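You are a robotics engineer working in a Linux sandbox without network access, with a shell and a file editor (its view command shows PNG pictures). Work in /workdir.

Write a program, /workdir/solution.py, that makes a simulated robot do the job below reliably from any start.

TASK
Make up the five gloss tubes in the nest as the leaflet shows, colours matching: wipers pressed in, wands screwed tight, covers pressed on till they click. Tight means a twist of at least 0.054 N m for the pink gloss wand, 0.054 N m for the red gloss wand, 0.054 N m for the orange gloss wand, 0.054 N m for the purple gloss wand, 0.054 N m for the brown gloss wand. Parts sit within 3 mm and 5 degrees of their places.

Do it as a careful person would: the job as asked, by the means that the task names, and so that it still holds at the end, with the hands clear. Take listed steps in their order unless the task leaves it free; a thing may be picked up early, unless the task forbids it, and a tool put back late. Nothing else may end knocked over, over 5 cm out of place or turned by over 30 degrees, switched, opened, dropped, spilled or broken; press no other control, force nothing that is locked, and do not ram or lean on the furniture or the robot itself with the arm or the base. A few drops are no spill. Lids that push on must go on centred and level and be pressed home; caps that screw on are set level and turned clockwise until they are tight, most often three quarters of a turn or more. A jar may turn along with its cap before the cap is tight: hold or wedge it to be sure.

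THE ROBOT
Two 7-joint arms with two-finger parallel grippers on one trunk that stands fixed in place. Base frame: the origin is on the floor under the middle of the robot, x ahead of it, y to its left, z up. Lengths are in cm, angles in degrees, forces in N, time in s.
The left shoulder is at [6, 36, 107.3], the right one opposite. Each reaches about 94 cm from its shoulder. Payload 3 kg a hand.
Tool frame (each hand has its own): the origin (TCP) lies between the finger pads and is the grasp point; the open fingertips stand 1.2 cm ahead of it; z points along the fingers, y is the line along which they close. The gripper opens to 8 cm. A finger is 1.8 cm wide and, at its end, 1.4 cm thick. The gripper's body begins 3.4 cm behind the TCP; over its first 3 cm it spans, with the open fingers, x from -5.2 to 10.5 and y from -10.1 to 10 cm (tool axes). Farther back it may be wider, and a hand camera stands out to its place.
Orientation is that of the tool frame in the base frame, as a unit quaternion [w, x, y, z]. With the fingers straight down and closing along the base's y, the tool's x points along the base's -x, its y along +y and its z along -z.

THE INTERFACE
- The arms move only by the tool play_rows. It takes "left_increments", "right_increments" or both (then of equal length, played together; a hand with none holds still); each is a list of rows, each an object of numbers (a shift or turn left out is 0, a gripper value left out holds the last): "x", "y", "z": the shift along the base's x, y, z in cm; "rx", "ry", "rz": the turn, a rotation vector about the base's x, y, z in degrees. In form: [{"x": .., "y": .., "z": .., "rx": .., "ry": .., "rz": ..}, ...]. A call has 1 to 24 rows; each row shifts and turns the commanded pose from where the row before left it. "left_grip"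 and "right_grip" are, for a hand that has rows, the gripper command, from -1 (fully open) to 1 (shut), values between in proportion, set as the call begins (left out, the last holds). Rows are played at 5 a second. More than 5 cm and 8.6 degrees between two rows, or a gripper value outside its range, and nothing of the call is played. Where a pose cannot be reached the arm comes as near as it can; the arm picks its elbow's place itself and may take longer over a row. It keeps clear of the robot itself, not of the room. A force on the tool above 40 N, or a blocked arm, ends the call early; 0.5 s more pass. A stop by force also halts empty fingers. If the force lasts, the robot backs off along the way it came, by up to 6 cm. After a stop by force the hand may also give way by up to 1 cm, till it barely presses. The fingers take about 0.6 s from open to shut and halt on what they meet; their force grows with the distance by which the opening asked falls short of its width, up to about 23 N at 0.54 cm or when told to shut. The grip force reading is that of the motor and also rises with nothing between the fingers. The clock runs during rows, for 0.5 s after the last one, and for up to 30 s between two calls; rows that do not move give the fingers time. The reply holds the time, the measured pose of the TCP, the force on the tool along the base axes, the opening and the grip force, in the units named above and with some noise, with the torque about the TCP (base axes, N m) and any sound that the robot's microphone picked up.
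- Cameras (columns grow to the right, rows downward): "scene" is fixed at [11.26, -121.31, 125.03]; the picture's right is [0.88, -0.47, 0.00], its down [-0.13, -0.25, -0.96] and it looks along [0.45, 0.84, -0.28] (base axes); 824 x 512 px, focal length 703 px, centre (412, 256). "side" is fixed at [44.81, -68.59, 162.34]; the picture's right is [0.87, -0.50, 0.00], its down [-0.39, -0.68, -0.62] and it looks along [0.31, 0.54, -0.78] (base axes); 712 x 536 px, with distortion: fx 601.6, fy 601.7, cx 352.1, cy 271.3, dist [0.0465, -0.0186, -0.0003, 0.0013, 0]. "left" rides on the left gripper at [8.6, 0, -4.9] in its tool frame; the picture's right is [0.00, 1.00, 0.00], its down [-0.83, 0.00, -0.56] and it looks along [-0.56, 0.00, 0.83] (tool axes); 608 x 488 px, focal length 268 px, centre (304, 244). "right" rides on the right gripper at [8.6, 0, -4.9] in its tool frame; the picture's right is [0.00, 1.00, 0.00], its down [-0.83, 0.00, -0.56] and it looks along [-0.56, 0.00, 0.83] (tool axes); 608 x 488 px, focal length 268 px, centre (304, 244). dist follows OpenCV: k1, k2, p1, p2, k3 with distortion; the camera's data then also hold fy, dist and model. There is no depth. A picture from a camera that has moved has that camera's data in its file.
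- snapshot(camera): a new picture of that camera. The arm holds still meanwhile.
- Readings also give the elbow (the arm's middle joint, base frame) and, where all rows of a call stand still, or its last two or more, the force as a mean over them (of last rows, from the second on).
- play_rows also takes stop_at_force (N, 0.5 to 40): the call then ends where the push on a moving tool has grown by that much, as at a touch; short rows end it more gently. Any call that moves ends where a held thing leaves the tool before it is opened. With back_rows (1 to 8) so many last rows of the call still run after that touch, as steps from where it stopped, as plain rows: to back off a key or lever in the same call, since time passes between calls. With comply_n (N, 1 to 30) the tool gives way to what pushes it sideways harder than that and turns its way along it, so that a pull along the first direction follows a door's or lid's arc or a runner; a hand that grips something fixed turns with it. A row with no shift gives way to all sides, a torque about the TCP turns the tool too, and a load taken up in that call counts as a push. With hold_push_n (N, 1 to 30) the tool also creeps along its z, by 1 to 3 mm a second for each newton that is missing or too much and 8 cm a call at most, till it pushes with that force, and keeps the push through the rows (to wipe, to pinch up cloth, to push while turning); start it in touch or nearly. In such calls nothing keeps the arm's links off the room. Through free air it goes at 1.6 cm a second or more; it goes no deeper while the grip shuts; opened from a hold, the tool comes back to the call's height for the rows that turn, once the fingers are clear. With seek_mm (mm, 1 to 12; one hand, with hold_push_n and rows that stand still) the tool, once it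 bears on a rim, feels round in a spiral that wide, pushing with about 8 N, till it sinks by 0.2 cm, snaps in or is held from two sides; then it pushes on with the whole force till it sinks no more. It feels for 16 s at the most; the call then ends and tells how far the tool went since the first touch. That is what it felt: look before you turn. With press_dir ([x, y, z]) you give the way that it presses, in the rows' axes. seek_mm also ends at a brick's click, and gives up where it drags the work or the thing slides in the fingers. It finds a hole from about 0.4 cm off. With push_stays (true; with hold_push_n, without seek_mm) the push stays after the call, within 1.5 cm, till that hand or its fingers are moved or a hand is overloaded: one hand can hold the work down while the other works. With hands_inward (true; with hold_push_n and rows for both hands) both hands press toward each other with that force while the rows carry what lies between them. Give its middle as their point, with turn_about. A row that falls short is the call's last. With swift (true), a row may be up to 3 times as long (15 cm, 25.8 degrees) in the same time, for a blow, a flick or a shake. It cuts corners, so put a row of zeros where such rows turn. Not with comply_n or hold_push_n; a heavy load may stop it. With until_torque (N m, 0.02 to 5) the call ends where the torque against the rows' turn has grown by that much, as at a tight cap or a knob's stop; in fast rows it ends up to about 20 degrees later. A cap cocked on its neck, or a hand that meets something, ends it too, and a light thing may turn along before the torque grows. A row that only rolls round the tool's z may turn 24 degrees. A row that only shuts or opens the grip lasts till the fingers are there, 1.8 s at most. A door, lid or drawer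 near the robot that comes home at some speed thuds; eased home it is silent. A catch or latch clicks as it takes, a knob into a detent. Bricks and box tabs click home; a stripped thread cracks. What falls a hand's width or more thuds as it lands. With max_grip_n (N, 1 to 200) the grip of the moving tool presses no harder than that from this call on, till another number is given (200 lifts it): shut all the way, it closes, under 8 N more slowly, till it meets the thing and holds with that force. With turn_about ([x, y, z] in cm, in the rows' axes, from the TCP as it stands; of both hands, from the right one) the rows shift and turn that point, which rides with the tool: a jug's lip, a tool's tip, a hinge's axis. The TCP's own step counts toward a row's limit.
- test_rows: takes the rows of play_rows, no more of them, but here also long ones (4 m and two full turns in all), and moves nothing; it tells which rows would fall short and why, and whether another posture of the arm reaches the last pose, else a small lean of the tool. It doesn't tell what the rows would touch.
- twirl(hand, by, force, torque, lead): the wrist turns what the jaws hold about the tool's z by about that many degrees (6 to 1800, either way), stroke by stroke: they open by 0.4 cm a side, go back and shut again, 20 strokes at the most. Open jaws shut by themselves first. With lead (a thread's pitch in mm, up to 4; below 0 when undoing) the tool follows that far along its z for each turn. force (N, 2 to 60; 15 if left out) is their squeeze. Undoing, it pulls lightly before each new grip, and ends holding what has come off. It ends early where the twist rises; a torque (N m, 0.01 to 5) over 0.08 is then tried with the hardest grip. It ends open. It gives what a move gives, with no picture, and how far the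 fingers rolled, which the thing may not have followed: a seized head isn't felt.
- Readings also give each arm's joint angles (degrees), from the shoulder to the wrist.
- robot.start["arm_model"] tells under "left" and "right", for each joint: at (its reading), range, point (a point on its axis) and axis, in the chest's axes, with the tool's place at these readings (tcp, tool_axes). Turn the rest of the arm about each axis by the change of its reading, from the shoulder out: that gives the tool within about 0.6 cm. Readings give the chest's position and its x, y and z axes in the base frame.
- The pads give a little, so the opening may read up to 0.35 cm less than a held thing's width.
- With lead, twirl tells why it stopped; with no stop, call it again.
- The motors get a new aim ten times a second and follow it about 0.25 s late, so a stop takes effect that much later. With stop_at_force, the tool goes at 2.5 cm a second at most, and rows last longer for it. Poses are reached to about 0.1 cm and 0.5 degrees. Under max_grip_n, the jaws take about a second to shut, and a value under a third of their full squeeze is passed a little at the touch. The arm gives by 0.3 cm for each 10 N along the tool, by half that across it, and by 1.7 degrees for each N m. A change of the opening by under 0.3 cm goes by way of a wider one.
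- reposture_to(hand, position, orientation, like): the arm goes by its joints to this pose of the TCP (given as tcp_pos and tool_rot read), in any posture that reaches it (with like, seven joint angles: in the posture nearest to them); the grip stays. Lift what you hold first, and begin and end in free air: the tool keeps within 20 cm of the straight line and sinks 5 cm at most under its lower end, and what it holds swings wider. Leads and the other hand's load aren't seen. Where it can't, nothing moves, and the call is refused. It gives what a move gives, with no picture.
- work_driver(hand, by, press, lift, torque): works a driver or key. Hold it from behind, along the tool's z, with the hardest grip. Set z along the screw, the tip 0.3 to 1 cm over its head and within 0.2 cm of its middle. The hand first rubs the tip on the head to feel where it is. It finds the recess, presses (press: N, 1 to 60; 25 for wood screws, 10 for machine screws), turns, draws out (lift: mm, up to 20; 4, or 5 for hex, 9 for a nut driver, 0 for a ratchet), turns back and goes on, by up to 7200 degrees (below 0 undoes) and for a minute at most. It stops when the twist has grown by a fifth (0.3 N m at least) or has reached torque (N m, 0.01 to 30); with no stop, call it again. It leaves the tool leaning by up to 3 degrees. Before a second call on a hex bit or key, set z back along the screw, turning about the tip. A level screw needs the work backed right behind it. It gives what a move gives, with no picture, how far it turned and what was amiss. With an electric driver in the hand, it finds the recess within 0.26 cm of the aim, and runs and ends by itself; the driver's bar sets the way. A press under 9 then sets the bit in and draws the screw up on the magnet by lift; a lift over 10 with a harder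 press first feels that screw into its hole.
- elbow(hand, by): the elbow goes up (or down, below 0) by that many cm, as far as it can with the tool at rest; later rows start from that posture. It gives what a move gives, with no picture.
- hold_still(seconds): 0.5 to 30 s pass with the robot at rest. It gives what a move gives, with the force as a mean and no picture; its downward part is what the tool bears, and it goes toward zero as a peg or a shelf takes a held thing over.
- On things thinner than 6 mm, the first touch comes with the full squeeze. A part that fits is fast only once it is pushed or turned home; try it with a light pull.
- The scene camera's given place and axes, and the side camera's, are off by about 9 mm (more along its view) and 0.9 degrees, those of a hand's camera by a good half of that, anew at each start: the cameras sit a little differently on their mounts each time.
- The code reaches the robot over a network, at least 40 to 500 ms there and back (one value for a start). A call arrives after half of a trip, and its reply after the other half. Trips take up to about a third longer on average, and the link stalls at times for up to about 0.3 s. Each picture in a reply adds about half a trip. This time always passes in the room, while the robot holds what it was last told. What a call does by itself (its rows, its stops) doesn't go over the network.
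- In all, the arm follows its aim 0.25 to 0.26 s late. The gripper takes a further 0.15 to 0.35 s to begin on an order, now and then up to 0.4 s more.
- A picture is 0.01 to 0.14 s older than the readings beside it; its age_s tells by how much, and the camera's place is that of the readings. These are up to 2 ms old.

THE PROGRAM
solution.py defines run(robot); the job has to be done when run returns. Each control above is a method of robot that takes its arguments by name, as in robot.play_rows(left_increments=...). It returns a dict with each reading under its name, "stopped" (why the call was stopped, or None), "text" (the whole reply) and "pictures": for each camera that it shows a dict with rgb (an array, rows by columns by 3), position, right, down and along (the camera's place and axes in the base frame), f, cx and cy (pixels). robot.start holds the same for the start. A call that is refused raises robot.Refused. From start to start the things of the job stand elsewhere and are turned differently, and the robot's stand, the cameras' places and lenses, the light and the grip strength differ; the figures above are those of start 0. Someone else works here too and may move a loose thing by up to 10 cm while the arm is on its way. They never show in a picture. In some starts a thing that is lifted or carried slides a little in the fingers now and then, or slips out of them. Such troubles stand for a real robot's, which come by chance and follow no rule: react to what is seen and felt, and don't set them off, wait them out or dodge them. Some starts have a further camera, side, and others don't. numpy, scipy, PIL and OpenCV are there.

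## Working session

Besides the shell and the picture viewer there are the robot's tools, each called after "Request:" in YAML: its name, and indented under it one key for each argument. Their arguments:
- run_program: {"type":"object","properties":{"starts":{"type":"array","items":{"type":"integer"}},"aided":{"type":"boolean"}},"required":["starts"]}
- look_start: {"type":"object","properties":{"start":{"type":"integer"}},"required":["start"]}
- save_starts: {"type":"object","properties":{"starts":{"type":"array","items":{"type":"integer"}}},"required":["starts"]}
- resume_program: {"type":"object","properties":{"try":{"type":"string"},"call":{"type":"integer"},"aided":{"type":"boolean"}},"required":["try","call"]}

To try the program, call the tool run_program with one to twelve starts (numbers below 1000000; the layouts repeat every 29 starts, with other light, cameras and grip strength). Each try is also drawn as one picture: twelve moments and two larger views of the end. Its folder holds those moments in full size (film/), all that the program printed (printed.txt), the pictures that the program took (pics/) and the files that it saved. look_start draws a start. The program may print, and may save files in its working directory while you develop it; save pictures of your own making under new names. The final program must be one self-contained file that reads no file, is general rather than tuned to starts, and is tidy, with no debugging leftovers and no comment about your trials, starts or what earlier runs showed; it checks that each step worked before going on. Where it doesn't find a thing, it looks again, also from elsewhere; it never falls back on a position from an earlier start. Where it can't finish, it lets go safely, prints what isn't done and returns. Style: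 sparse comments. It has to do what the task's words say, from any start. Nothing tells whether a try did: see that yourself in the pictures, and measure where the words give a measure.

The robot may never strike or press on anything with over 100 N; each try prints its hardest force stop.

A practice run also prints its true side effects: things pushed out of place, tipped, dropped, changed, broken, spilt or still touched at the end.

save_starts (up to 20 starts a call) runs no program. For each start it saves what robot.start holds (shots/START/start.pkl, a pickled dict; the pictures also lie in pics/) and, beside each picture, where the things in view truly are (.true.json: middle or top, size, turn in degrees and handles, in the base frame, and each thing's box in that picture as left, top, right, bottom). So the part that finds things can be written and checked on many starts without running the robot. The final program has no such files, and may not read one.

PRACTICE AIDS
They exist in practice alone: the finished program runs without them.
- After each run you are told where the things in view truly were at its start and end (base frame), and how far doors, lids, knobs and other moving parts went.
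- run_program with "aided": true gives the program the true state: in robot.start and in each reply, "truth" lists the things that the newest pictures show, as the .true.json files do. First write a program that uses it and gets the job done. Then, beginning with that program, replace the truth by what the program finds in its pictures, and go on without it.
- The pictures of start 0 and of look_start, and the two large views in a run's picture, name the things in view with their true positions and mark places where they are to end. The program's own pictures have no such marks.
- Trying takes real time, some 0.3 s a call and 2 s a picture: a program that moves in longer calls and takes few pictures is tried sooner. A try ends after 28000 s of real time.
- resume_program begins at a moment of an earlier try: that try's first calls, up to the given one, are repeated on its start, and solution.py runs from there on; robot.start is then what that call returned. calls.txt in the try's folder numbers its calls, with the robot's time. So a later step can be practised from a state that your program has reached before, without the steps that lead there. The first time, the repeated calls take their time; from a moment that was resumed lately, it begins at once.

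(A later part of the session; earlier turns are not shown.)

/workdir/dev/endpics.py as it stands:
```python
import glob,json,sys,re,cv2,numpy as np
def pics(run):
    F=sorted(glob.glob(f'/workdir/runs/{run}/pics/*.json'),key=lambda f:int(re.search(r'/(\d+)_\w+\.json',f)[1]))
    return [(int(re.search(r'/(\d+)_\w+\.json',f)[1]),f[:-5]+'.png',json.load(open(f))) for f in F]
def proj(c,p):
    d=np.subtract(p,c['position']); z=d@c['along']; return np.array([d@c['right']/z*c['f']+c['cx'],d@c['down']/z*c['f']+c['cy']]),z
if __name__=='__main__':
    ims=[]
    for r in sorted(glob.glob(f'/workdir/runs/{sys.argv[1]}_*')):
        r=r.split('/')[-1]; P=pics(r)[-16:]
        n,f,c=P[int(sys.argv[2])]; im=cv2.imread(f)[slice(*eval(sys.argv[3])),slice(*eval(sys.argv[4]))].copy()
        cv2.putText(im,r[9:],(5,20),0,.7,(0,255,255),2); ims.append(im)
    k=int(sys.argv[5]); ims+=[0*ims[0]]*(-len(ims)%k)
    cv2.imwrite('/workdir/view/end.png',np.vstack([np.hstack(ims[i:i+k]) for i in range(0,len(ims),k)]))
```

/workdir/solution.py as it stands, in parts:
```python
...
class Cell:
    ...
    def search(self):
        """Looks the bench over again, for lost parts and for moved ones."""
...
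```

Request:
run_program:
  starts: [350,353,356,359,362,365,367,368,371,374]

```text
start 350: the program ran to its end; ended at 1852 s after 875 calls; force stops 0; side effects: none; picture: runs/064_start350/film.png
truly, at the start (base frame, cm): pink gloss tube middle [61.2, 4.0, 79.6], turned -120.0 degrees; red gloss tube middle [81.3, 15.5, 79.6], turned 165.0 degrees; orange gloss tube middle [61.7, 35.6, 78.7], turned 30.0 degrees; purple gloss tube middle [84.2, 0.6, 79.6], turned 125.0 degrees; brown gloss tube middle [60.8, 12.3, 79.6], turned -116.0 degrees; wiper middle [60.5, 28.5, 77.7], turned 90.0 degrees; pink gloss wand middle [75.5, -22.5, 80.2], turned 90.0 degrees; pink cover middle [57.9, -16.1, 77.6], turned 59.0 degrees; wiper middle [65.5, 28.5, 77.7], turned 90.0 degrees; red gloss wand middle [60.5, -22.5, 80.2], turned 90.0 degrees; red cover middle [61.7, -10.2, 77.6], turned 124.0 degrees; wiper middle [70.5, 28.5, 77.7], turned 90.0 degrees; orange gloss wand middle [80.5, -22.5, 80.2], turned 90.0 degrees; orange cover middle [80.7, -9.1, 77.6], turned 145.0 degrees; wiper middle [75.5, 28.5, 77.7], turned 90.0 degrees; purple gloss wand middle [65.5, -22.5, 80.2], turned 90.0 degrees
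truly, at the end (base frame, cm): pink gloss tube middle [72.5, 9.0, 80.4], turned 179.0 degrees; red gloss tube middle [72.5, 4.0, 80.4], turned 180.0 degrees; orange gloss tube middle [72.5, -1.0, 80.4], turned 0.0 degrees; purple gloss tube middle [72.5, -6.0, 80.4], turned 180.0 degrees; brown gloss tube middle [72.5, -11.0, 80.4], turned -91.0 degrees; wiper middle [72.5, -6.0, 83.7], turned 91.0 degrees; pink gloss wand middle [72.5, 9.0, 81.2], turned 105.0 degrees; pink cover middle [72.5, 9.0, 84.6], turned 44.0 degrees; wiper middle [72.5, -1.0, 83.7], turned 90.0 degrees; red gloss wand middle [72.5, 4.0, 81.2], turned 168.0 degrees; red cover middle [72.5, 4.0, 84.6], turned -178.0 degrees; wiper middle [72.5, 4.0, 83.7], turned 90.0 degrees; orange gloss wand middle [72.5, -1.0, 81.2], turned 170.0 degrees; orange cover middle [72.5, -1.0, 84.6], turned 117.0 degrees; wiper middle [72.5, 9.0, 83.7], turned 137.0 degrees; purple gloss wand middle [72.5, -6.0, 81.2], turned 120.0 degrees
All five tubes are made up.

start 353: the program ran to its end; ended at 1741 s after 899 calls; force stops 0; side effects: none; picture: runs/064_start353/film.png
truly, at the start (base frame, cm): pink gloss tube middle [45.8, -14.0, 79.6], turned -109.0 degrees; red gloss tube middle [33.0, -4.3, 78.7], turned -85.0 degrees; orange gloss tube middle [35.0, -27.8, 79.6], turned 32.0 degrees; purple gloss tube middle [36.1, -18.9, 79.6], turned 31.0 degrees; brown gloss tube middle [40.7, 8.7, 79.6], turned -94.0 degrees; wiper middle [40.5, 13.5, 77.7], turned 90.0 degrees; pink gloss wand middle [55.5, -37.5, 80.2], turned 90.0 degrees; pink cover middle [44.8, -27.1, 77.6], turned -159.0 degrees; wiper middle [45.5, 13.5, 77.7], turned 90.0 degrees; red gloss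 wand middle [40.5, -37.5, 80.2], turned 90.0 degrees; red cover middle [60.4, -23.2, 77.6], turned -171.0 degrees; wiper middle [50.5, 13.5, 77.7], turned 90.0 degrees; orange gloss wand middle [60.5, -37.5, 80.2], turned 90.0 degrees; orange cover middle [56.9, -50.6, 77.6], turned -152.0 degrees; wiper middle [55.5, 13.5, 77.7], turned 90.0 degrees; purple gloss wand middle [45.5, -37.5, 80.2], turned 90.0 degrees
truly, at the end (base frame, cm): pink gloss tube middle [52.5, -5.9, 80.4], turned 179.0 degrees; red gloss tube middle [52.5, -11.0, 80.4], turned -90.0 degrees; orange gloss tube middle [52.5, -15.9, 80.4], turned 0.0 degrees; purple gloss tube middle [52.5, -21.0, 80.4], turned 90.0 degrees; brown gloss tube middle [52.5, -25.9, 80.4], turned -90.0 degrees; wiper middle [52.5, -5.9, 83.7], turned 88.0 degrees; pink gloss wand middle [52.5, -5.9, 81.2], turned 119.0 degrees; pink cover middle [52.5, -5.9, 84.6], turned -146.0 degrees; wiper middle [52.5, -15.9, 83.7], turned 91.0 degrees; red gloss wand middle [52.5, -11.0, 81.2], turned 168.0 degrees; red cover middle [52.5, -11.0, 84.6], turned 100.0 degrees; wiper middle [52.5, -21.0, 83.7], turned 45.0 degrees; orange gloss wand middle [52.5, -15.9, 81.2], turned 165.0 degrees; orange cover middle [52.5, -15.9, 84.6], turned -106.0 degrees; wiper middle [52.5, -25.9, 83.7], turned 44.0 degrees; purple gloss wand middle [52.5, -21.0, 81.2], turned 105.0 degrees
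All five tubes are made up.

start 356: the program ran to its end; ended at 1810 s after 919 calls; force stops 0; side effects: none; picture: runs/064_start356/film.png
truly, at the start (base frame, cm): pink gloss tube middle [54.5, -1.3, 79.6], turned -60.0 degrees; red gloss tube middle [72.6, -23.5, 79.6], turned 96.0 degrees; orange gloss tube middle [53.0, 17.4, 79.6], turned 168.0 degrees; purple gloss tube middle [50.0, -8.3, 79.6], turned -95.0 degrees; brown gloss tube middle [64.0, 23.1, 78.7], turned -176.0 degrees; wiper middle [50.5, 13.5, 77.7], turned 90.0 degrees; pink gloss wand middle [65.5, -37.5, 80.2], turned 90.0 degrees; pink cover middle [46.9, -26.7, 77.6], turned -45.0 degrees; wiper middle [55.5, 13.5, 77.7], turned 90.0 degrees; red gloss wand middle [50.5, -37.5, 80.2], turned 90.0 degrees; red cover middle [55.1, -55.4, 76.7], turned 1.0 degrees; wiper middle [60.5, 13.5, 77.7], turned 90.0 degrees; orange gloss wand middle [70.5, -37.5, 80.2], turned 90.0 degrees; orange cover middle [41.6, -32.7, 76.7], turned -148.0 degrees; wiper middle [65.5, 13.5, 77.7], turned 90.0 degrees; purple gloss wand middle [55.5, -37.5, 80.2], turned 90.0 degrees
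truly, at the end (base frame, cm): pink gloss tube middle [62.6, -6.0, 80.4], turned -90.0 degrees; red gloss tube middle [62.6, -11.0, 80.4], turned 179.0 degrees; orange gloss tube middle [62.6, -16.0, 80.4], turned 180.0 degrees; purple gloss tube middle [62.6, -21.0, 80.4], turned -91.0 degrees; brown gloss tube middle [62.5, -26.0, 80.4], turned 88.0 degrees; wiper middle [62.6, -21.0, 83.7], turned 45.0 degrees; pink gloss wand middle [62.6, -6.0, 81.2], turned 120.0 degrees; pink cover middle [62.6, -6.0, 84.6], turned -30.0 degrees; wiper middle [62.5, -26.0, 83.7], turned 43.0 degrees; red gloss wand middle [62.6, -11.0, 81.2], turned 166.0 degrees; red cover middle [62.6, -11.0, 84.6], turned 46.0 degrees; wiper middle [62.6, -16.0, 83.7], turned 33.0 degrees; orange gloss wand middle [62.6, -16.0, 81.2], turned 157.0 degrees; orange cover middle [62.6, -16.0, 84.6], turned -104.0 degrees; wiper middle [62.6, -11.0, 83.7], turned 89.0 degrees; purple gloss wand middle [62.6, -21.0, 81.2], turned 104.0 degrees
All five tubes are made up.

start 359: the program ran to its end; ended at 1788 s after 905 calls; force stops 0; side effects: none; picture: runs/064_start359/film.png
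truly, at the start (base frame, cm): pink gloss tube middle [51.9, 2.5, 78.7], turned -112.0 degrees; red gloss tube middle [73.3, 33.0, 79.6], turned -84.0 degrees; orange gloss tube middle [80.2, 17.4, 79.6], turned -105.0 degrees; purple gloss tube middle [62.1, 1.7, 79.6], turned -4.0 degrees; brown gloss tube middle [55.3, 23.7, 79.6], turned 138.0 degrees; wiper middle [60.5, 28.5, 77.7], turned 90.0 degrees; pink gloss wand middle [75.5, -22.5, 80.2], turned 90.0 degrees; pink cover middle [51.3, -3.7, 76.7], turned 118.0 degrees; wiper middle [65.5, 28.5, 77.7], turned 90.0 degrees; red gloss wand middle [60.5, -22.5, 80.2], turned 90.0 degrees; red cover middle [72.2, -32.5, 77.6], turned 68.0 degrees; wiper middle [70.5, 28.5, 77.7], turned 90.0 degrees; orange gloss wand middle [80.5, -22.5, 80.2], turned 90.0 degrees; orange cover middle [64.6, -13.0, 77.6], turned -19.0 degrees; wiper middle [75.5, 28.5, 77.7], turned 90.0 degrees; purple gloss wand middle [65.5, -22.5, 80.2], turned 90.0 degrees
truly, at the end (base frame, cm): pink gloss tube middle [72.5, 9.0, 80.4], turned -91.0 degrees; red gloss tube middle [72.5, 4.0, 80.4], turned -90.0 degrees; orange gloss tube middle [72.5, -1.0, 80.4], turned -180.0 degrees; purple gloss tube middle [72.5, -5.9, 80.4], turned 0.0 degrees; brown gloss tube middle [72.5, -11.0, 80.4], turned 179.0 degrees; wiper middle [72.5, -5.9, 83.7], turned 87.0 degrees; pink gloss wand middle [72.5, 9.0, 81.2], turned 105.0 degrees; pink cover middle [72.5, 9.0, 84.6], turned 74.0 degrees; wiper middle [72.5, -1.0, 83.7], turned 90.0 degrees; red gloss wand middle [72.5, 4.0, 81.2], turned 165.0 degrees; red cover middle [72.5, 4.0, 84.6], turned 84.0 degrees; wiper middle [72.5, 4.0, 83.7], turned 123.0 degrees; orange gloss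 wand middle [72.5, -1.0, 81.2], turned 166.0 degrees; orange cover middle [72.5, -1.0, 84.6], turned -3.0 degrees; wiper middle [72.5, 9.0, 83.7], turned 134.0 degrees; purple gloss wand middle [72.5, -5.9, 81.2], turned 120.0 degrees
All five tubes are made up.

start 362: the program ran to its end; ended at 1834 s after 989 calls; force stops 0; side effects: none; picture: runs/064_start362/film.png
truly, at the start (base frame, cm): pink gloss tube middle [75.8, -8.0, 79.6], turned -21.0 degrees; red gloss tube middle [57.8, 4.4, 79.6], turned -21.0 degrees; orange gloss tube middle [53.6, 41.2, 76.0], turned -25.0 degrees; purple gloss tube middle [50.2, -5.2, 79.6], turned 128.0 degrees; brown gloss tube middle [52.0, 9.7, 79.6], turned 106.0 degrees; wiper middle [55.5, 28.5, 77.7], turned 90.0 degrees; pink gloss wand middle [70.5, -22.5, 80.2], turned 90.0 degrees; pink cover middle [46.6, -11.3, 76.7], turned 50.0 degrees; wiper middle [60.5, 28.5, 77.7], turned 90.0 degrees; red gloss wand middle [55.5, -22.5, 80.2], turned 90.0 degrees; red cover middle [51.4, -41.7, 76.7], turned -51.0 degrees; wiper middle [65.5, 28.5, 77.7], turned 90.0 degrees; orange gloss wand middle [75.5, -22.5, 80.2], turned 90.0 degrees; orange cover middle [80.9, -29.0, 77.6], turned 102.0 degrees; wiper middle [70.5, 28.5, 77.7], turned 90.0 degrees; purple gloss wand middle [60.5, -22.5, 80.2], turned 90.0 degrees
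truly, at the end (base frame, cm): pink gloss tube middle [67.5, 9.0, 80.4], turned -90.0 degrees; red gloss tube middle [67.5, 4.0, 80.4], turned -91.0 degrees; orange gloss tube middle [67.5, -0.9, 80.4], turned -90.0 degrees; purple gloss tube middle [67.5, -5.9, 80.4], turned 180.0 degrees; brown gloss tube middle [67.5, -10.9, 80.4], turned 90.0 degrees; wiper middle [67.5, -10.9, 83.7], turned 90.0 degrees; pink gloss wand middle [67.5, 9.0, 81.2], turned 107.0 degrees; pink cover middle [67.5, 9.0, 84.6], turned -9.0 degrees; wiper middle [67.5, -5.9, 83.7], turned 88.0 degrees; red gloss wand middle [67.5, 4.0, 81.2], turned 168.0 degrees; red cover middle [67.5, 4.0, 84.6], turned -21.0 degrees; wiper middle [67.5, -0.9, 83.7], turned 87.0 degrees; orange gloss wand middle [67.5, -0.9, 81.2], turned 170.0 degrees; orange cover middle [67.5, -0.9, 84.6], turned 11.0 degrees; wiper middle [67.5, 4.0, 83.7], turned 90.0 degrees; purple gloss wand middle [67.5, -5.9, 81.2], turned 120.0 degrees
All five tubes are made up.

start 365: the program ran to its end; ended at 1750 s after 901 calls; force stops 0; side effects: none; picture: runs/064_start365/film.png
truly, at the start (base frame, cm): pink gloss tube middle [65.6, 1.5, 79.6], turned 103.0 degrees; red gloss tube middle [57.1, 6.4, 79.6], turned 138.0 degrees; orange gloss tube middle [46.9, -13.1, 79.6], turned -2.0 degrees; purple gloss tube middle [65.6, -20.4, 79.6], turned -176.0 degrees; brown gloss tube middle [69.5, -6.4, 79.6], turned 89.0 degrees; wiper middle [45.5, 18.5, 77.7], turned 90.0 degrees; pink gloss wand middle [60.5, -32.5, 80.2], turned 90.0 degrees; pink cover middle [77.4, -39.9, 76.7], turned -101.0 degrees; wiper middle [50.5, 18.5, 77.7], turned 90.0 degrees; red gloss wand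 middle [45.5, -32.5, 80.2], turned 90.0 degrees; red cover middle [51.3, -27.6, 77.6], turned -142.0 degrees; wiper middle [55.5, 18.5, 77.7], turned 90.0 degrees; orange gloss wand middle [65.5, -32.5, 80.2], turned 90.0 degrees; orange cover middle [54.5, -51.3, 76.7], turned 180.0 degrees; wiper middle [60.5, 18.5, 77.7], turned 90.0 degrees; purple gloss wand middle [50.5, -32.5, 80.2], turned 90.0 degrees
truly, at the end (base frame, cm): pink gloss tube middle [57.5, -0.9, 80.4], turned 89.0 degrees; red gloss tube middle [57.5, -5.9, 80.4], turned 90.0 degrees; orange gloss tube middle [57.5, -10.9, 80.4], turned 89.0 degrees; purple gloss tube middle [57.5, -16.0, 80.4], turned -91.0 degrees; brown gloss tube middle [57.5, -20.9, 80.4], turned 179.0 degrees; wiper middle [57.5, -16.0, 83.7], turned 84.0 degrees; pink gloss wand middle [57.5, -0.9, 81.2], turned 120.0 degrees; pink cover middle [57.5, -0.9, 84.6], turned -42.0 degrees; wiper middle [57.5, -20.9, 83.7], turned 45.0 degrees; red gloss wand middle [57.5, -5.9, 81.2], turned 165.0 degrees; red cover middle [57.5, -5.9, 84.6], turned -156.0 degrees; wiper middle [57.5, -10.9, 83.7], turned 89.0 degrees; orange gloss wand middle [57.5, -10.9, 81.2], turned 164.0 degrees; orange cover middle [57.5, -10.9, 84.6], turned -135.0 degrees; wiper middle [57.5, -5.9, 83.7], turned 90.0 degrees; purple gloss wand middle [57.5, -16.0, 81.2], turned 104.0 degrees
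All five tubes are made up.

start 367: the program ran to its end; ended at 1645 s after 914 calls; force stops 0; side effects: none; picture: runs/064_start367/film.png
truly, at the start (base frame, cm): pink gloss tube middle [50.7, 9.0, 79.6], turned 94.0 degrees; red gloss tube middle [50.3, -10.4, 79.6], turned -6.0 degrees; orange gloss tube middle [44.8, 5.0, 79.6], turned 53.0 degrees; purple gloss tube middle [40.3, -4.2, 79.6], turned 52.0 degrees; brown gloss tube middle [43.9, 0.4, 79.6], turned 110.0 degrees; wiper middle [45.5, 28.5, 77.7], turned 90.0 degrees; pink gloss wand middle [60.5, -22.5, 80.2], turned 90.0 degrees; pink cover middle [40.6, -9.8, 77.6], turned 138.0 degrees; wiper middle [50.5, 28.5, 77.7], turned 90.0 degrees; red gloss wand middle [45.5, -22.5, 80.2], turned 90.0 degrees; red cover middle [64.9, -2.7, 77.6], turned 83.0 degrees; wiper middle [55.5, 28.5, 77.7], turned 90.0 degrees; orange gloss wand middle [65.5, -22.5, 80.2], turned 90.0 degrees; orange cover middle [57.0, -17.5, 77.6], turned 60.0 degrees; wiper middle [60.5, 28.5, 77.7], turned 90.0 degrees; purple gloss wand middle [50.5, -22.5, 80.2], turned 90.0 degrees
truly, at the end (base frame, cm): pink gloss tube middle [57.5, 9.0, 80.4], turned 180.0 degrees; red gloss tube middle [57.5, 4.0, 80.4], turned 90.0 degrees; orange gloss tube middle [57.5, -1.0, 80.4], turned 90.0 degrees; purple gloss tube middle [57.5, -6.0, 80.4], turned 90.0 degrees; brown gloss tube middle [57.5, -11.0, 80.4], turned 180.0 degrees; wiper middle [57.5, 9.0, 83.7], turned 92.0 degrees; pink gloss wand middle [57.5, 9.0, 81.2], turned 128.0 degrees; pink cover middle [57.5, 9.0, 84.6], turned 168.0 degrees; wiper middle [57.5, -11.0, 83.7], turned 87.0 degrees; red gloss wand middle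 [57.5, 4.0, 81.2], turned -165.0 degrees; red cover middle [57.5, 4.0, 84.6], turned 9.0 degrees; wiper middle [57.5, -6.0, 83.7], turned 90.0 degrees; orange gloss wand middle [57.5, -1.0, 81.2], turned 165.0 degrees; orange cover middle [57.5, -1.0, 84.6], turned 45.0 degrees; purple gloss wand middle [57.5, -6.0, 81.2], turned 120.0 degrees; purple cover middle [57.5, -6.0, 84.6], turned 176.0 degrees
All five tubes are made up.

start 368: the program ran to its end; ended at 2158 s after 1040 calls; force stops 0; side effects: none; picture: runs/064_start368/film.png
truly, at the start (base frame, cm): pink gloss tube middle [84.5, -11.3, 78.1], turned -93.0 degrees; red gloss tube middle [58.6, -8.4, 79.6], turned -108.0 degrees; orange gloss tube middle [61.2, 20.4, 78.7], turned -154.0 degrees; purple gloss tube middle [53.9, 21.0, 78.7], turned 165.0 degrees; brown gloss tube middle [48.1, -16.1, 78.7], turned -59.0 degrees; wiper middle [55.5, 13.5, 77.7], turned 90.0 degrees; pink gloss wand middle [70.5, -37.5, 80.2], turned 90.0 degrees; pink cover middle [54.4, -44.2, 77.6], turned 20.0 degrees; wiper middle [60.5, 13.5, 77.7], turned 90.0 degrees; red gloss wand middle [55.5, -37.5, 80.2], turned 90.0 degrees; red cover middle [53.8, -25.6, 77.6], turned 2.0 degrees; wiper middle [65.5, 13.5, 77.7], turned 90.0 degrees; orange gloss wand middle [75.5, -37.5, 80.2], turned 90.0 degrees; orange cover middle [46.8, -24.3, 76.7], turned -167.0 degrees; wiper middle [70.5, 13.5, 77.7], turned 90.0 degrees; purple gloss wand middle [60.5, -37.5, 80.2], turned 90.0 degrees
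truly, at the end (base frame, cm): pink gloss tube middle [67.6, -6.0, 80.4], turned 180.0 degrees; red gloss tube middle [67.5, -11.0, 80.4], turned -91.0 degrees; orange gloss tube middle [67.5, -16.0, 80.4], turned 180.0 degrees; purple gloss tube middle [67.6, -21.0, 80.4], turned 90.0 degrees; brown gloss tube middle [67.5, -26.0, 80.4], turned -1.0 degrees; wiper middle [67.5, -26.0, 83.7], turned 44.0 degrees; pink gloss wand middle [67.6, -6.0, 81.2], turned 120.0 degrees; pink cover middle [67.6, -6.0, 84.6], turned 35.0 degrees; wiper middle [67.6, -21.0, 83.7], turned 46.0 degrees; red gloss wand middle [67.5, -11.0, 81.2], turned 153.0 degrees; red cover middle [67.5, -11.0, 84.6], turned 3.0 degrees; wiper middle [67.5, -16.0, 83.7], turned 40.0 degrees; orange gloss wand middle [67.5, -16.0, 81.2], turned 150.0 degrees; orange cover middle [67.5, -16.0, 84.6], turned -107.0 degrees; wiper middle [67.5, -11.0, 83.7], turned 88.0 degrees; purple gloss wand middle [67.6, -21.0, 81.2], turned 105.0 degrees
All five tubes are made up.

start 371: the program ran to its end; ended at 2003 s after 1046 calls; force stops 0; side effects: none; picture: runs/064_start371/film.png
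truly, at the start (base frame, cm): pink gloss tube middle [79.6, 9.9, 79.6], turned -159.0 degrees; red gloss tube middle [49.7, 26.9, 79.6], turned -94.0 degrees; orange gloss tube middle [56.3, 2.6, 79.6], turned 149.0 degrees; purple gloss tube middle [58.1, 8.3, 79.6], turned 143.0 degrees; brown gloss tube middle [82.7, 21.2, 78.7], turned -177.0 degrees; wiper middle [55.5, 28.5, 77.7], turned 90.0 degrees; pink gloss wand middle [70.5, -22.5, 80.2], turned 90.0 degrees; pink cover middle [78.5, -11.3, 77.6], turned -80.0 degrees; wiper middle [60.5, 28.5, 77.7], turned 90.0 degrees; red gloss wand middle [55.5, -22.5, 80.2], turned 90.0 degrees; red cover middle [74.4, -6.4, 77.6], turned -9.0 degrees; wiper middle [65.5, 28.5, 77.7], turned 90.0 degrees; orange gloss wand middle [75.5, -22.5, 80.2], turned 90.0 degrees; orange cover middle [59.1, -28.5, 77.6], turned -170.0 degrees; wiper middle [70.5, 28.5, 77.7], turned 90.0 degrees; purple gloss wand middle [60.5, -22.5, 80.2], turned 90.0 degrees
truly, at the end (base frame, cm): pink gloss tube middle [67.5, 9.0, 80.4], turned 90.0 degrees; red gloss tube middle [67.5, 4.0, 80.4], turned -90.0 degrees; orange gloss tube middle [67.5, -1.0, 80.4], turned -180.0 degrees; purple gloss tube middle [67.5, -6.0, 80.4], turned -180.0 degrees; brown gloss tube middle [67.5, -11.0, 80.4], turned 90.0 degrees; wiper middle [67.5, -11.0, 83.7], turned 88.0 degrees; pink gloss wand middle [67.5, 9.0, 81.2], turned 105.0 degrees; pink cover middle [67.5, 9.0, 84.6], turned -33.0 degrees; wiper middle [67.5, -6.0, 83.7], turned 89.0 degrees; red gloss wand middle [67.5, 4.0, 81.2], turned 165.0 degrees; red cover middle [67.5, 4.0, 84.6], turned -114.0 degrees; wiper middle [67.5, -1.0, 83.7], turned 91.0 degrees; orange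 gloss wand middle [67.5, -1.0, 81.2], turned 165.0 degrees; orange cover middle [67.5, -1.0, 84.6], turned 177.0 degrees; wiper middle [67.5, 4.0, 83.7], turned 88.0 degrees; purple gloss wand middle [67.5, -6.0, 81.2], turned 120.0 degrees
purple cover: the fingers met something
All five tubes are made up.

start 374: the program ran to its end; ended at 1851 s after 960 calls; force stops 0; side effects: none; picture: runs/064_start374/film.png
truly, at the start (base frame, cm): pink gloss tube middle [52.5, 18.3, 79.6], turned 135.0 degrees; red gloss tube middle [40.8, -4.0, 79.6], turned 107.0 degrees; orange gloss tube middle [45.2, -23.6, 79.6], turned -154.0 degrees; purple gloss tube middle [36.8, -9.7, 78.7], turned -52.0 degrees; brown gloss tube middle [47.9, -16.5, 79.6], turned -53.0 degrees; wiper middle [45.5, 13.5, 77.7], turned 90.0 degrees; pink gloss wand middle [60.5, -37.5, 80.2], turned 90.0 degrees; pink cover middle [64.0, -56.9, 76.7], turned -10.0 degrees; wiper middle [50.5, 13.5, 77.7], turned 90.0 degrees; red gloss wand middle [45.5, -37.5, 80.2], turned 90.0 degrees; red cover middle [36.4, -37.8, 76.7], turned -21.0 degrees; wiper middle [55.5, 13.5, 77.7], turned 90.0 degrees; orange gloss wand middle [65.5, -37.5, 80.2], turned 90.0 degrees; orange cover middle [45.2, -54.5, 76.7], turned -51.0 degrees; wiper middle [60.5, 13.5, 77.7], turned 90.0 degrees; purple gloss wand middle [50.5, -37.5, 80.2], turned 90.0 degrees
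truly, at the end (base frame, cm): pink gloss tube middle [57.5, -6.0, 80.4], turned 89.0 degrees; red gloss tube middle [57.5, -11.0, 80.4], turned 90.0 degrees; orange gloss tube middle [57.5, -16.0, 80.4], turned 180.0 degrees; purple gloss tube middle [57.5, -21.0, 80.4], turned 0.0 degrees; brown gloss tube middle [57.5, -26.0, 80.4], turned 0.0 degrees; wiper middle [57.5, -16.0, 83.7], turned 93.0 degrees; pink gloss wand middle [57.5, -6.0, 81.2], turned 119.0 degrees; pink cover middle [57.5, -6.0, 84.6], turned 35.0 degrees; wiper middle [57.5, -21.0, 83.7], turned 42.0 degrees; red gloss wand middle [57.5, -11.0, 81.2], turned 165.0 degrees; red cover middle [57.5, -11.0, 84.6], turned -77.0 degrees; wiper middle [57.5, -26.0, 83.7], turned 45.0 degrees; orange gloss wand middle [57.5, -16.0, 81.2], turned 150.0 degrees; orange cover middle [57.5, -16.0, 84.6], turned -51.0 degrees; wiper middle [57.5, -11.0, 83.7], turned 93.0 degrees; purple gloss wand middle [57.5, -21.0, 81.2], turned 105.0 degrees
All five tubes are made up.
```

```bash
cd /workdir && md5sum solution.py && python dev/endpics.py 064 -5 90,380 160,608 3 && python - <<'E'
import glob,re,numpy as np
worst=[]
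for f in glob.glob('runs/0[0-4]*/trace.txt'):
    for h in 'lr':
        M=[eval(m.group(1)) for l in open(f) if f' {h} play_' in l and 'inhand' not in l for m in [re.search(r' F(\[[^]]*\])',l)] if m]
        if len(M)>60: worst.append(np.linalg.norm(np.median(np.array(M)[:,:2],0)))
print('hands',len(worst),'largest side-force offset',np.max(worst))
E
grep -nE "open\(|pickle|truth|import " solution.py; grep -n "#" solution.py | grep -v -- "-----" | cut -c1-170; ls runs/064_start371/pics/*.png | wc -l; grep -n snapshot runs/064_start371/calls.txt | awk '{print NR": "$0}' | tail -75 | cut -d' ' -f1-4 | tr '\n' ';'
```

```text
d0fabd469f295fa78b90db9efc22e524  solution.py
hands 210 largest side-force offset 0.223606797749979
6:import copy
7:import functools
8:import itertools
9:import math
10:from contextlib import suppress
11:from dataclasses import dataclass, replace
13:import cv2
14:import numpy as np
15:from scipy import ndimage
16:from scipy.optimize import least_squares, linear_sum_assignment
17:from scipy.spatial.transform import Rotation
109:# Board frame: from the middle of the board's top, x toward the leaflet.
142:# A part's frame has its origin at the end that goes down, and z along its axis.
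161:    solids: list  # convex; the first is its bulk
162:    rims: tuple  # radii of the circles on its top
163:    leans: tuple  # those at which it comes to rest
164:    facets: int  # the step between the yaws at which it is gripped
167:    grip: float  # height of the point that is gripped
168:    pad: float  # how far ahead of the TCP that point lies
169:    mouth: float  # its origin's height over the pocket's floor as it enters
170:    seat: float  # when it is let go
171:    home: float  # and when it is fast
172:    push: float  # the force, in N, with which it is set in
173:    pale: tuple = ()  # further solids, which do not have its colour
200:# In the order of the nest's labels: hue, its spread, and least saturation in linear light.
210:    pose: Pose = None  # None while its place is not known
211:    slot: int = None  # the pocket that it has been set into
324:# A tool's pose has z from the fingertips to the wrist and the camera on its -x side.
901:    held: Pose  # the part in the tool's frame
902:    source: Pose  # the part's poses, written with the tool's yaw
905:    pinch: tuple = None  # with one, the poses are those that the jaws take the part to have
906:    way: np.ndarray = None  # the level shift from the grasp to where the hand can rise
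929:    most = 25 if kind is COVER else 50  # off its middle, a greater turn squeezes the part away
1028:SEEN, FOUND = 0.35, 0.5  # least agreement with the pictures, at an expected place and at a new one
1229:TRIES, FAILURES = 12, 5  # the most for one part; a slip is no failure
1230:EASY, STAGE = 3, 50  # the cost of a grasp in the open, and of one more grasp
1231:CLEAR = 0.15  # a place to put a part down is planned this far above the board
1232:GIVE = 0.07  # how far the hand backs off after a touch
1233:SOFT = 7  # the jaws first shut with this force, so that thin rims do not bite into the pads
1237:    most_room = math.inf  # around the hand; less is left for a part that cannot be had otherwise
1293:            leans = {lean: lean}  # as it is let go, and as it settles
1593:    except Exception as error:  # whatever it was, the hands still have to let go
141
63: 581:581 1136.7 s;64: 584:584 1139.1 s;65: 594:594 1157.9 s;66: 597:597 1160.3 s;67: 636:636 1279.9 s;68: 639:639 1282.4 s;69: 649:649 1300.7 s;70: 652:652 1303.2 s;71: 690:690 1427.5 s;72: 693:693 1430.2 s;73: 696:696 1432.8 s;74: 699:699 1435.4 s;75: 702:702 1437.9 s;76: 713:713 1465.1 s;77: 716:716 1468.3 s;78: 719:719 1471.8 s;79: 722:722 1475.2 s;80: 725:725 1479.6 s;81: 728:728 1483.5 s;82: 731:731 1487.5 s;83: 734:734 1490.8 s;84: 740:740 1501.7 s;85: 743:743 1505.0 s;86: 746:746 1508.4 s;87: 749:749 1511.9 s;88: 752:752 1516.3 s;89: 755:755 1520.2 s;90: 758:758 1524.4 s;91: 761:761 1527.7 s;92: 766:766 1535.1 s;93: 769:769 1537.6 s;94: 779:779 1558.1 s;95: 782:782 1560.5 s;96: 807:807 1600.6 s;97: 810:810 1603.1 s;98: 820:820 1624.6 s;99: 823:823 1627.0 s;100: 842:842 1660.5 s;101: 845:845 1662.9 s;102: 855:855 1685.4 s;103: 858:858 1687.9 s;104: 878:878 1720.7 s;105: 881:881 1723.2 s;106: 891:891 1744.0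 s;107: 894:894 1746.5 s;108: 914:914 1787.6 s;109: 917:917 1790.2 s;110: 920:920 1793.0 s;111: 923:923 1796.1 s;112: 926:926 1798.5 s;113: 936:936 1821.9 s;114: 939:939 1824.3 s;115: 952:952 1857.0 s;116: 955:955 1859.6 s;117: 958:958 1862.4 s;118: 961:961 1865.1 s;119: 964:964 1867.5 s;120: 975:975 1894.2 s;121: 978:978 1896.6 s;122: 994:994 1928.0 s;123: 997:997 1931.2 s;124: 1000:1000 1934.6 s;125: 1003:1003 1938.1 s;126: 1006:1006 1942.5 s;127: 1009:1009 1946.2 s;128: 1012:1012 1950.2 s;129: 1015:1015 1953.5 s;130: 1022:1022 1970.6 s;131: 1025:1025 1973.9 s;132: 1028:1028 1977.3 s;133: 1031:1031 1980.7 s;134: 1034:1034 1985.2 s;135: 1037:1037 1988.8 s;136: 1040:1040 1992.9 s;137: 1043:1043 1996.1 s;
```

View /workdir/view/end.png

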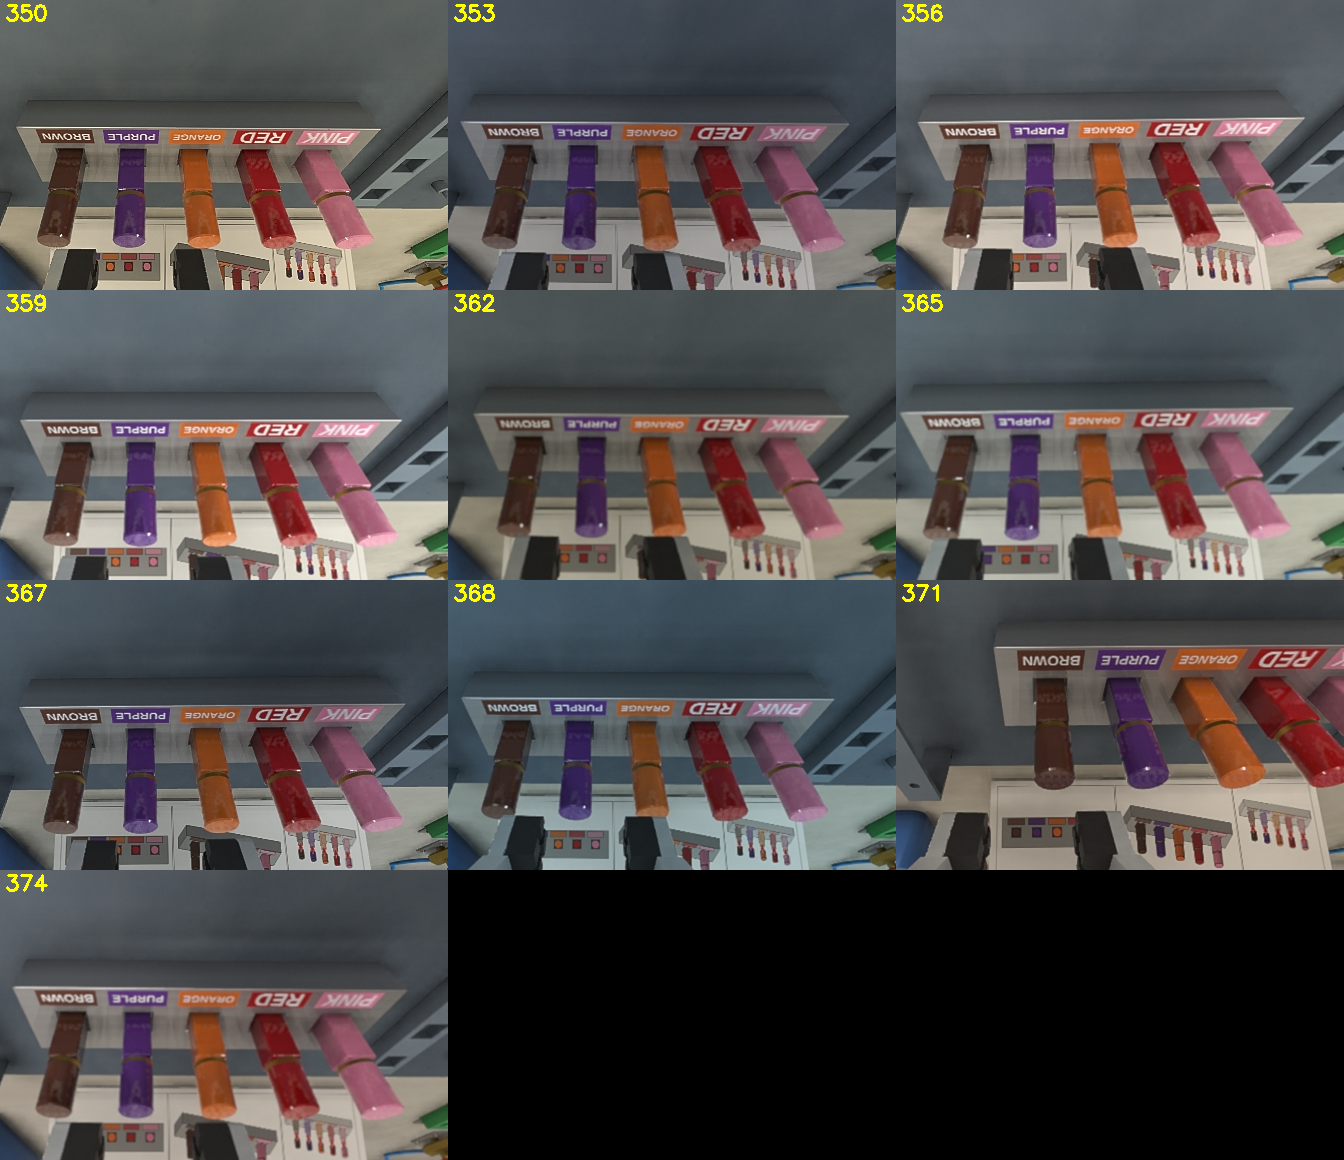

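View /workdir/runs/064_start371/film.png

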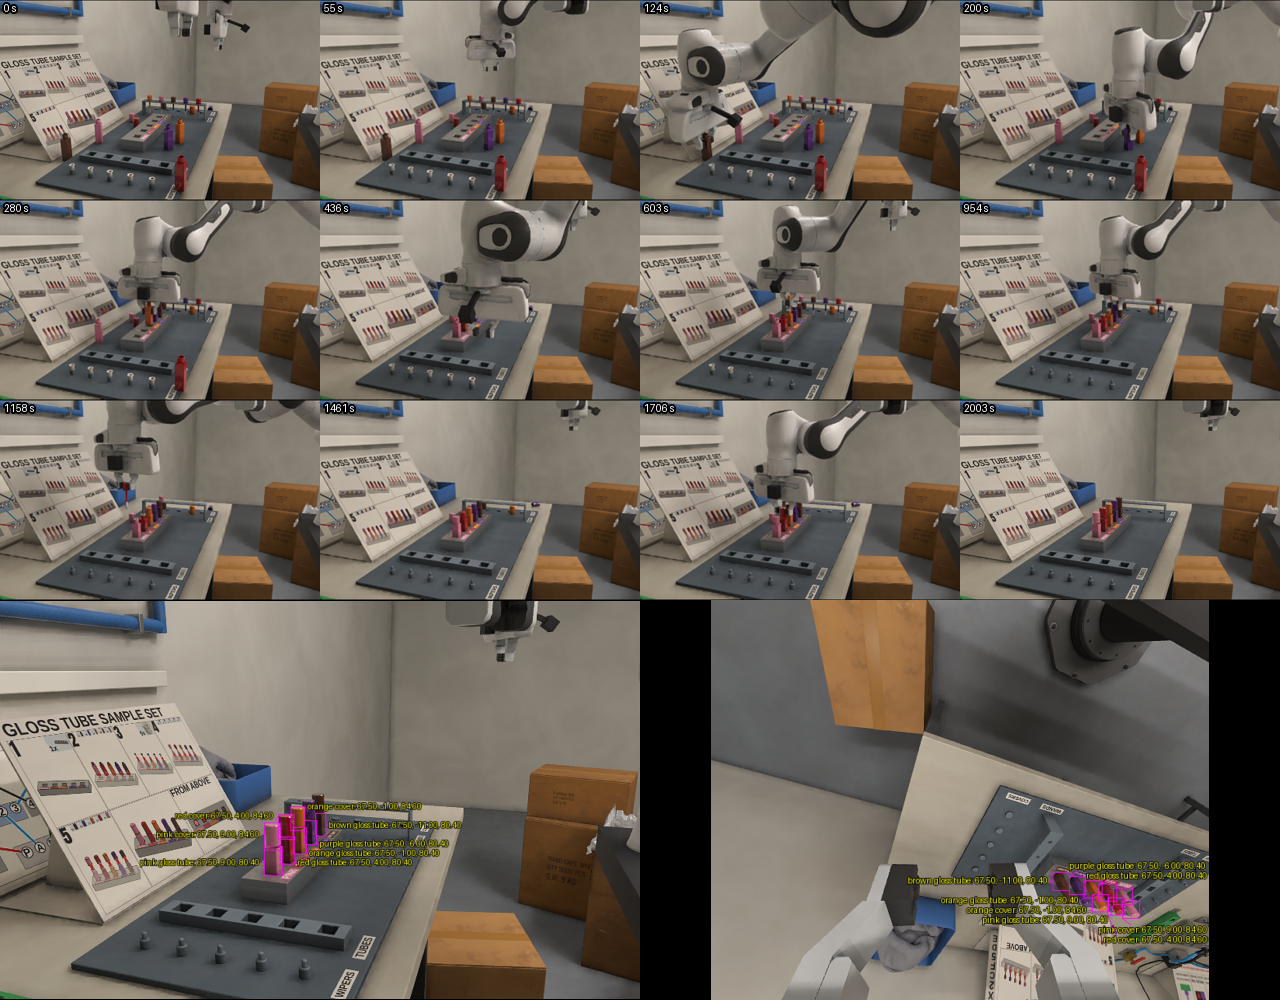

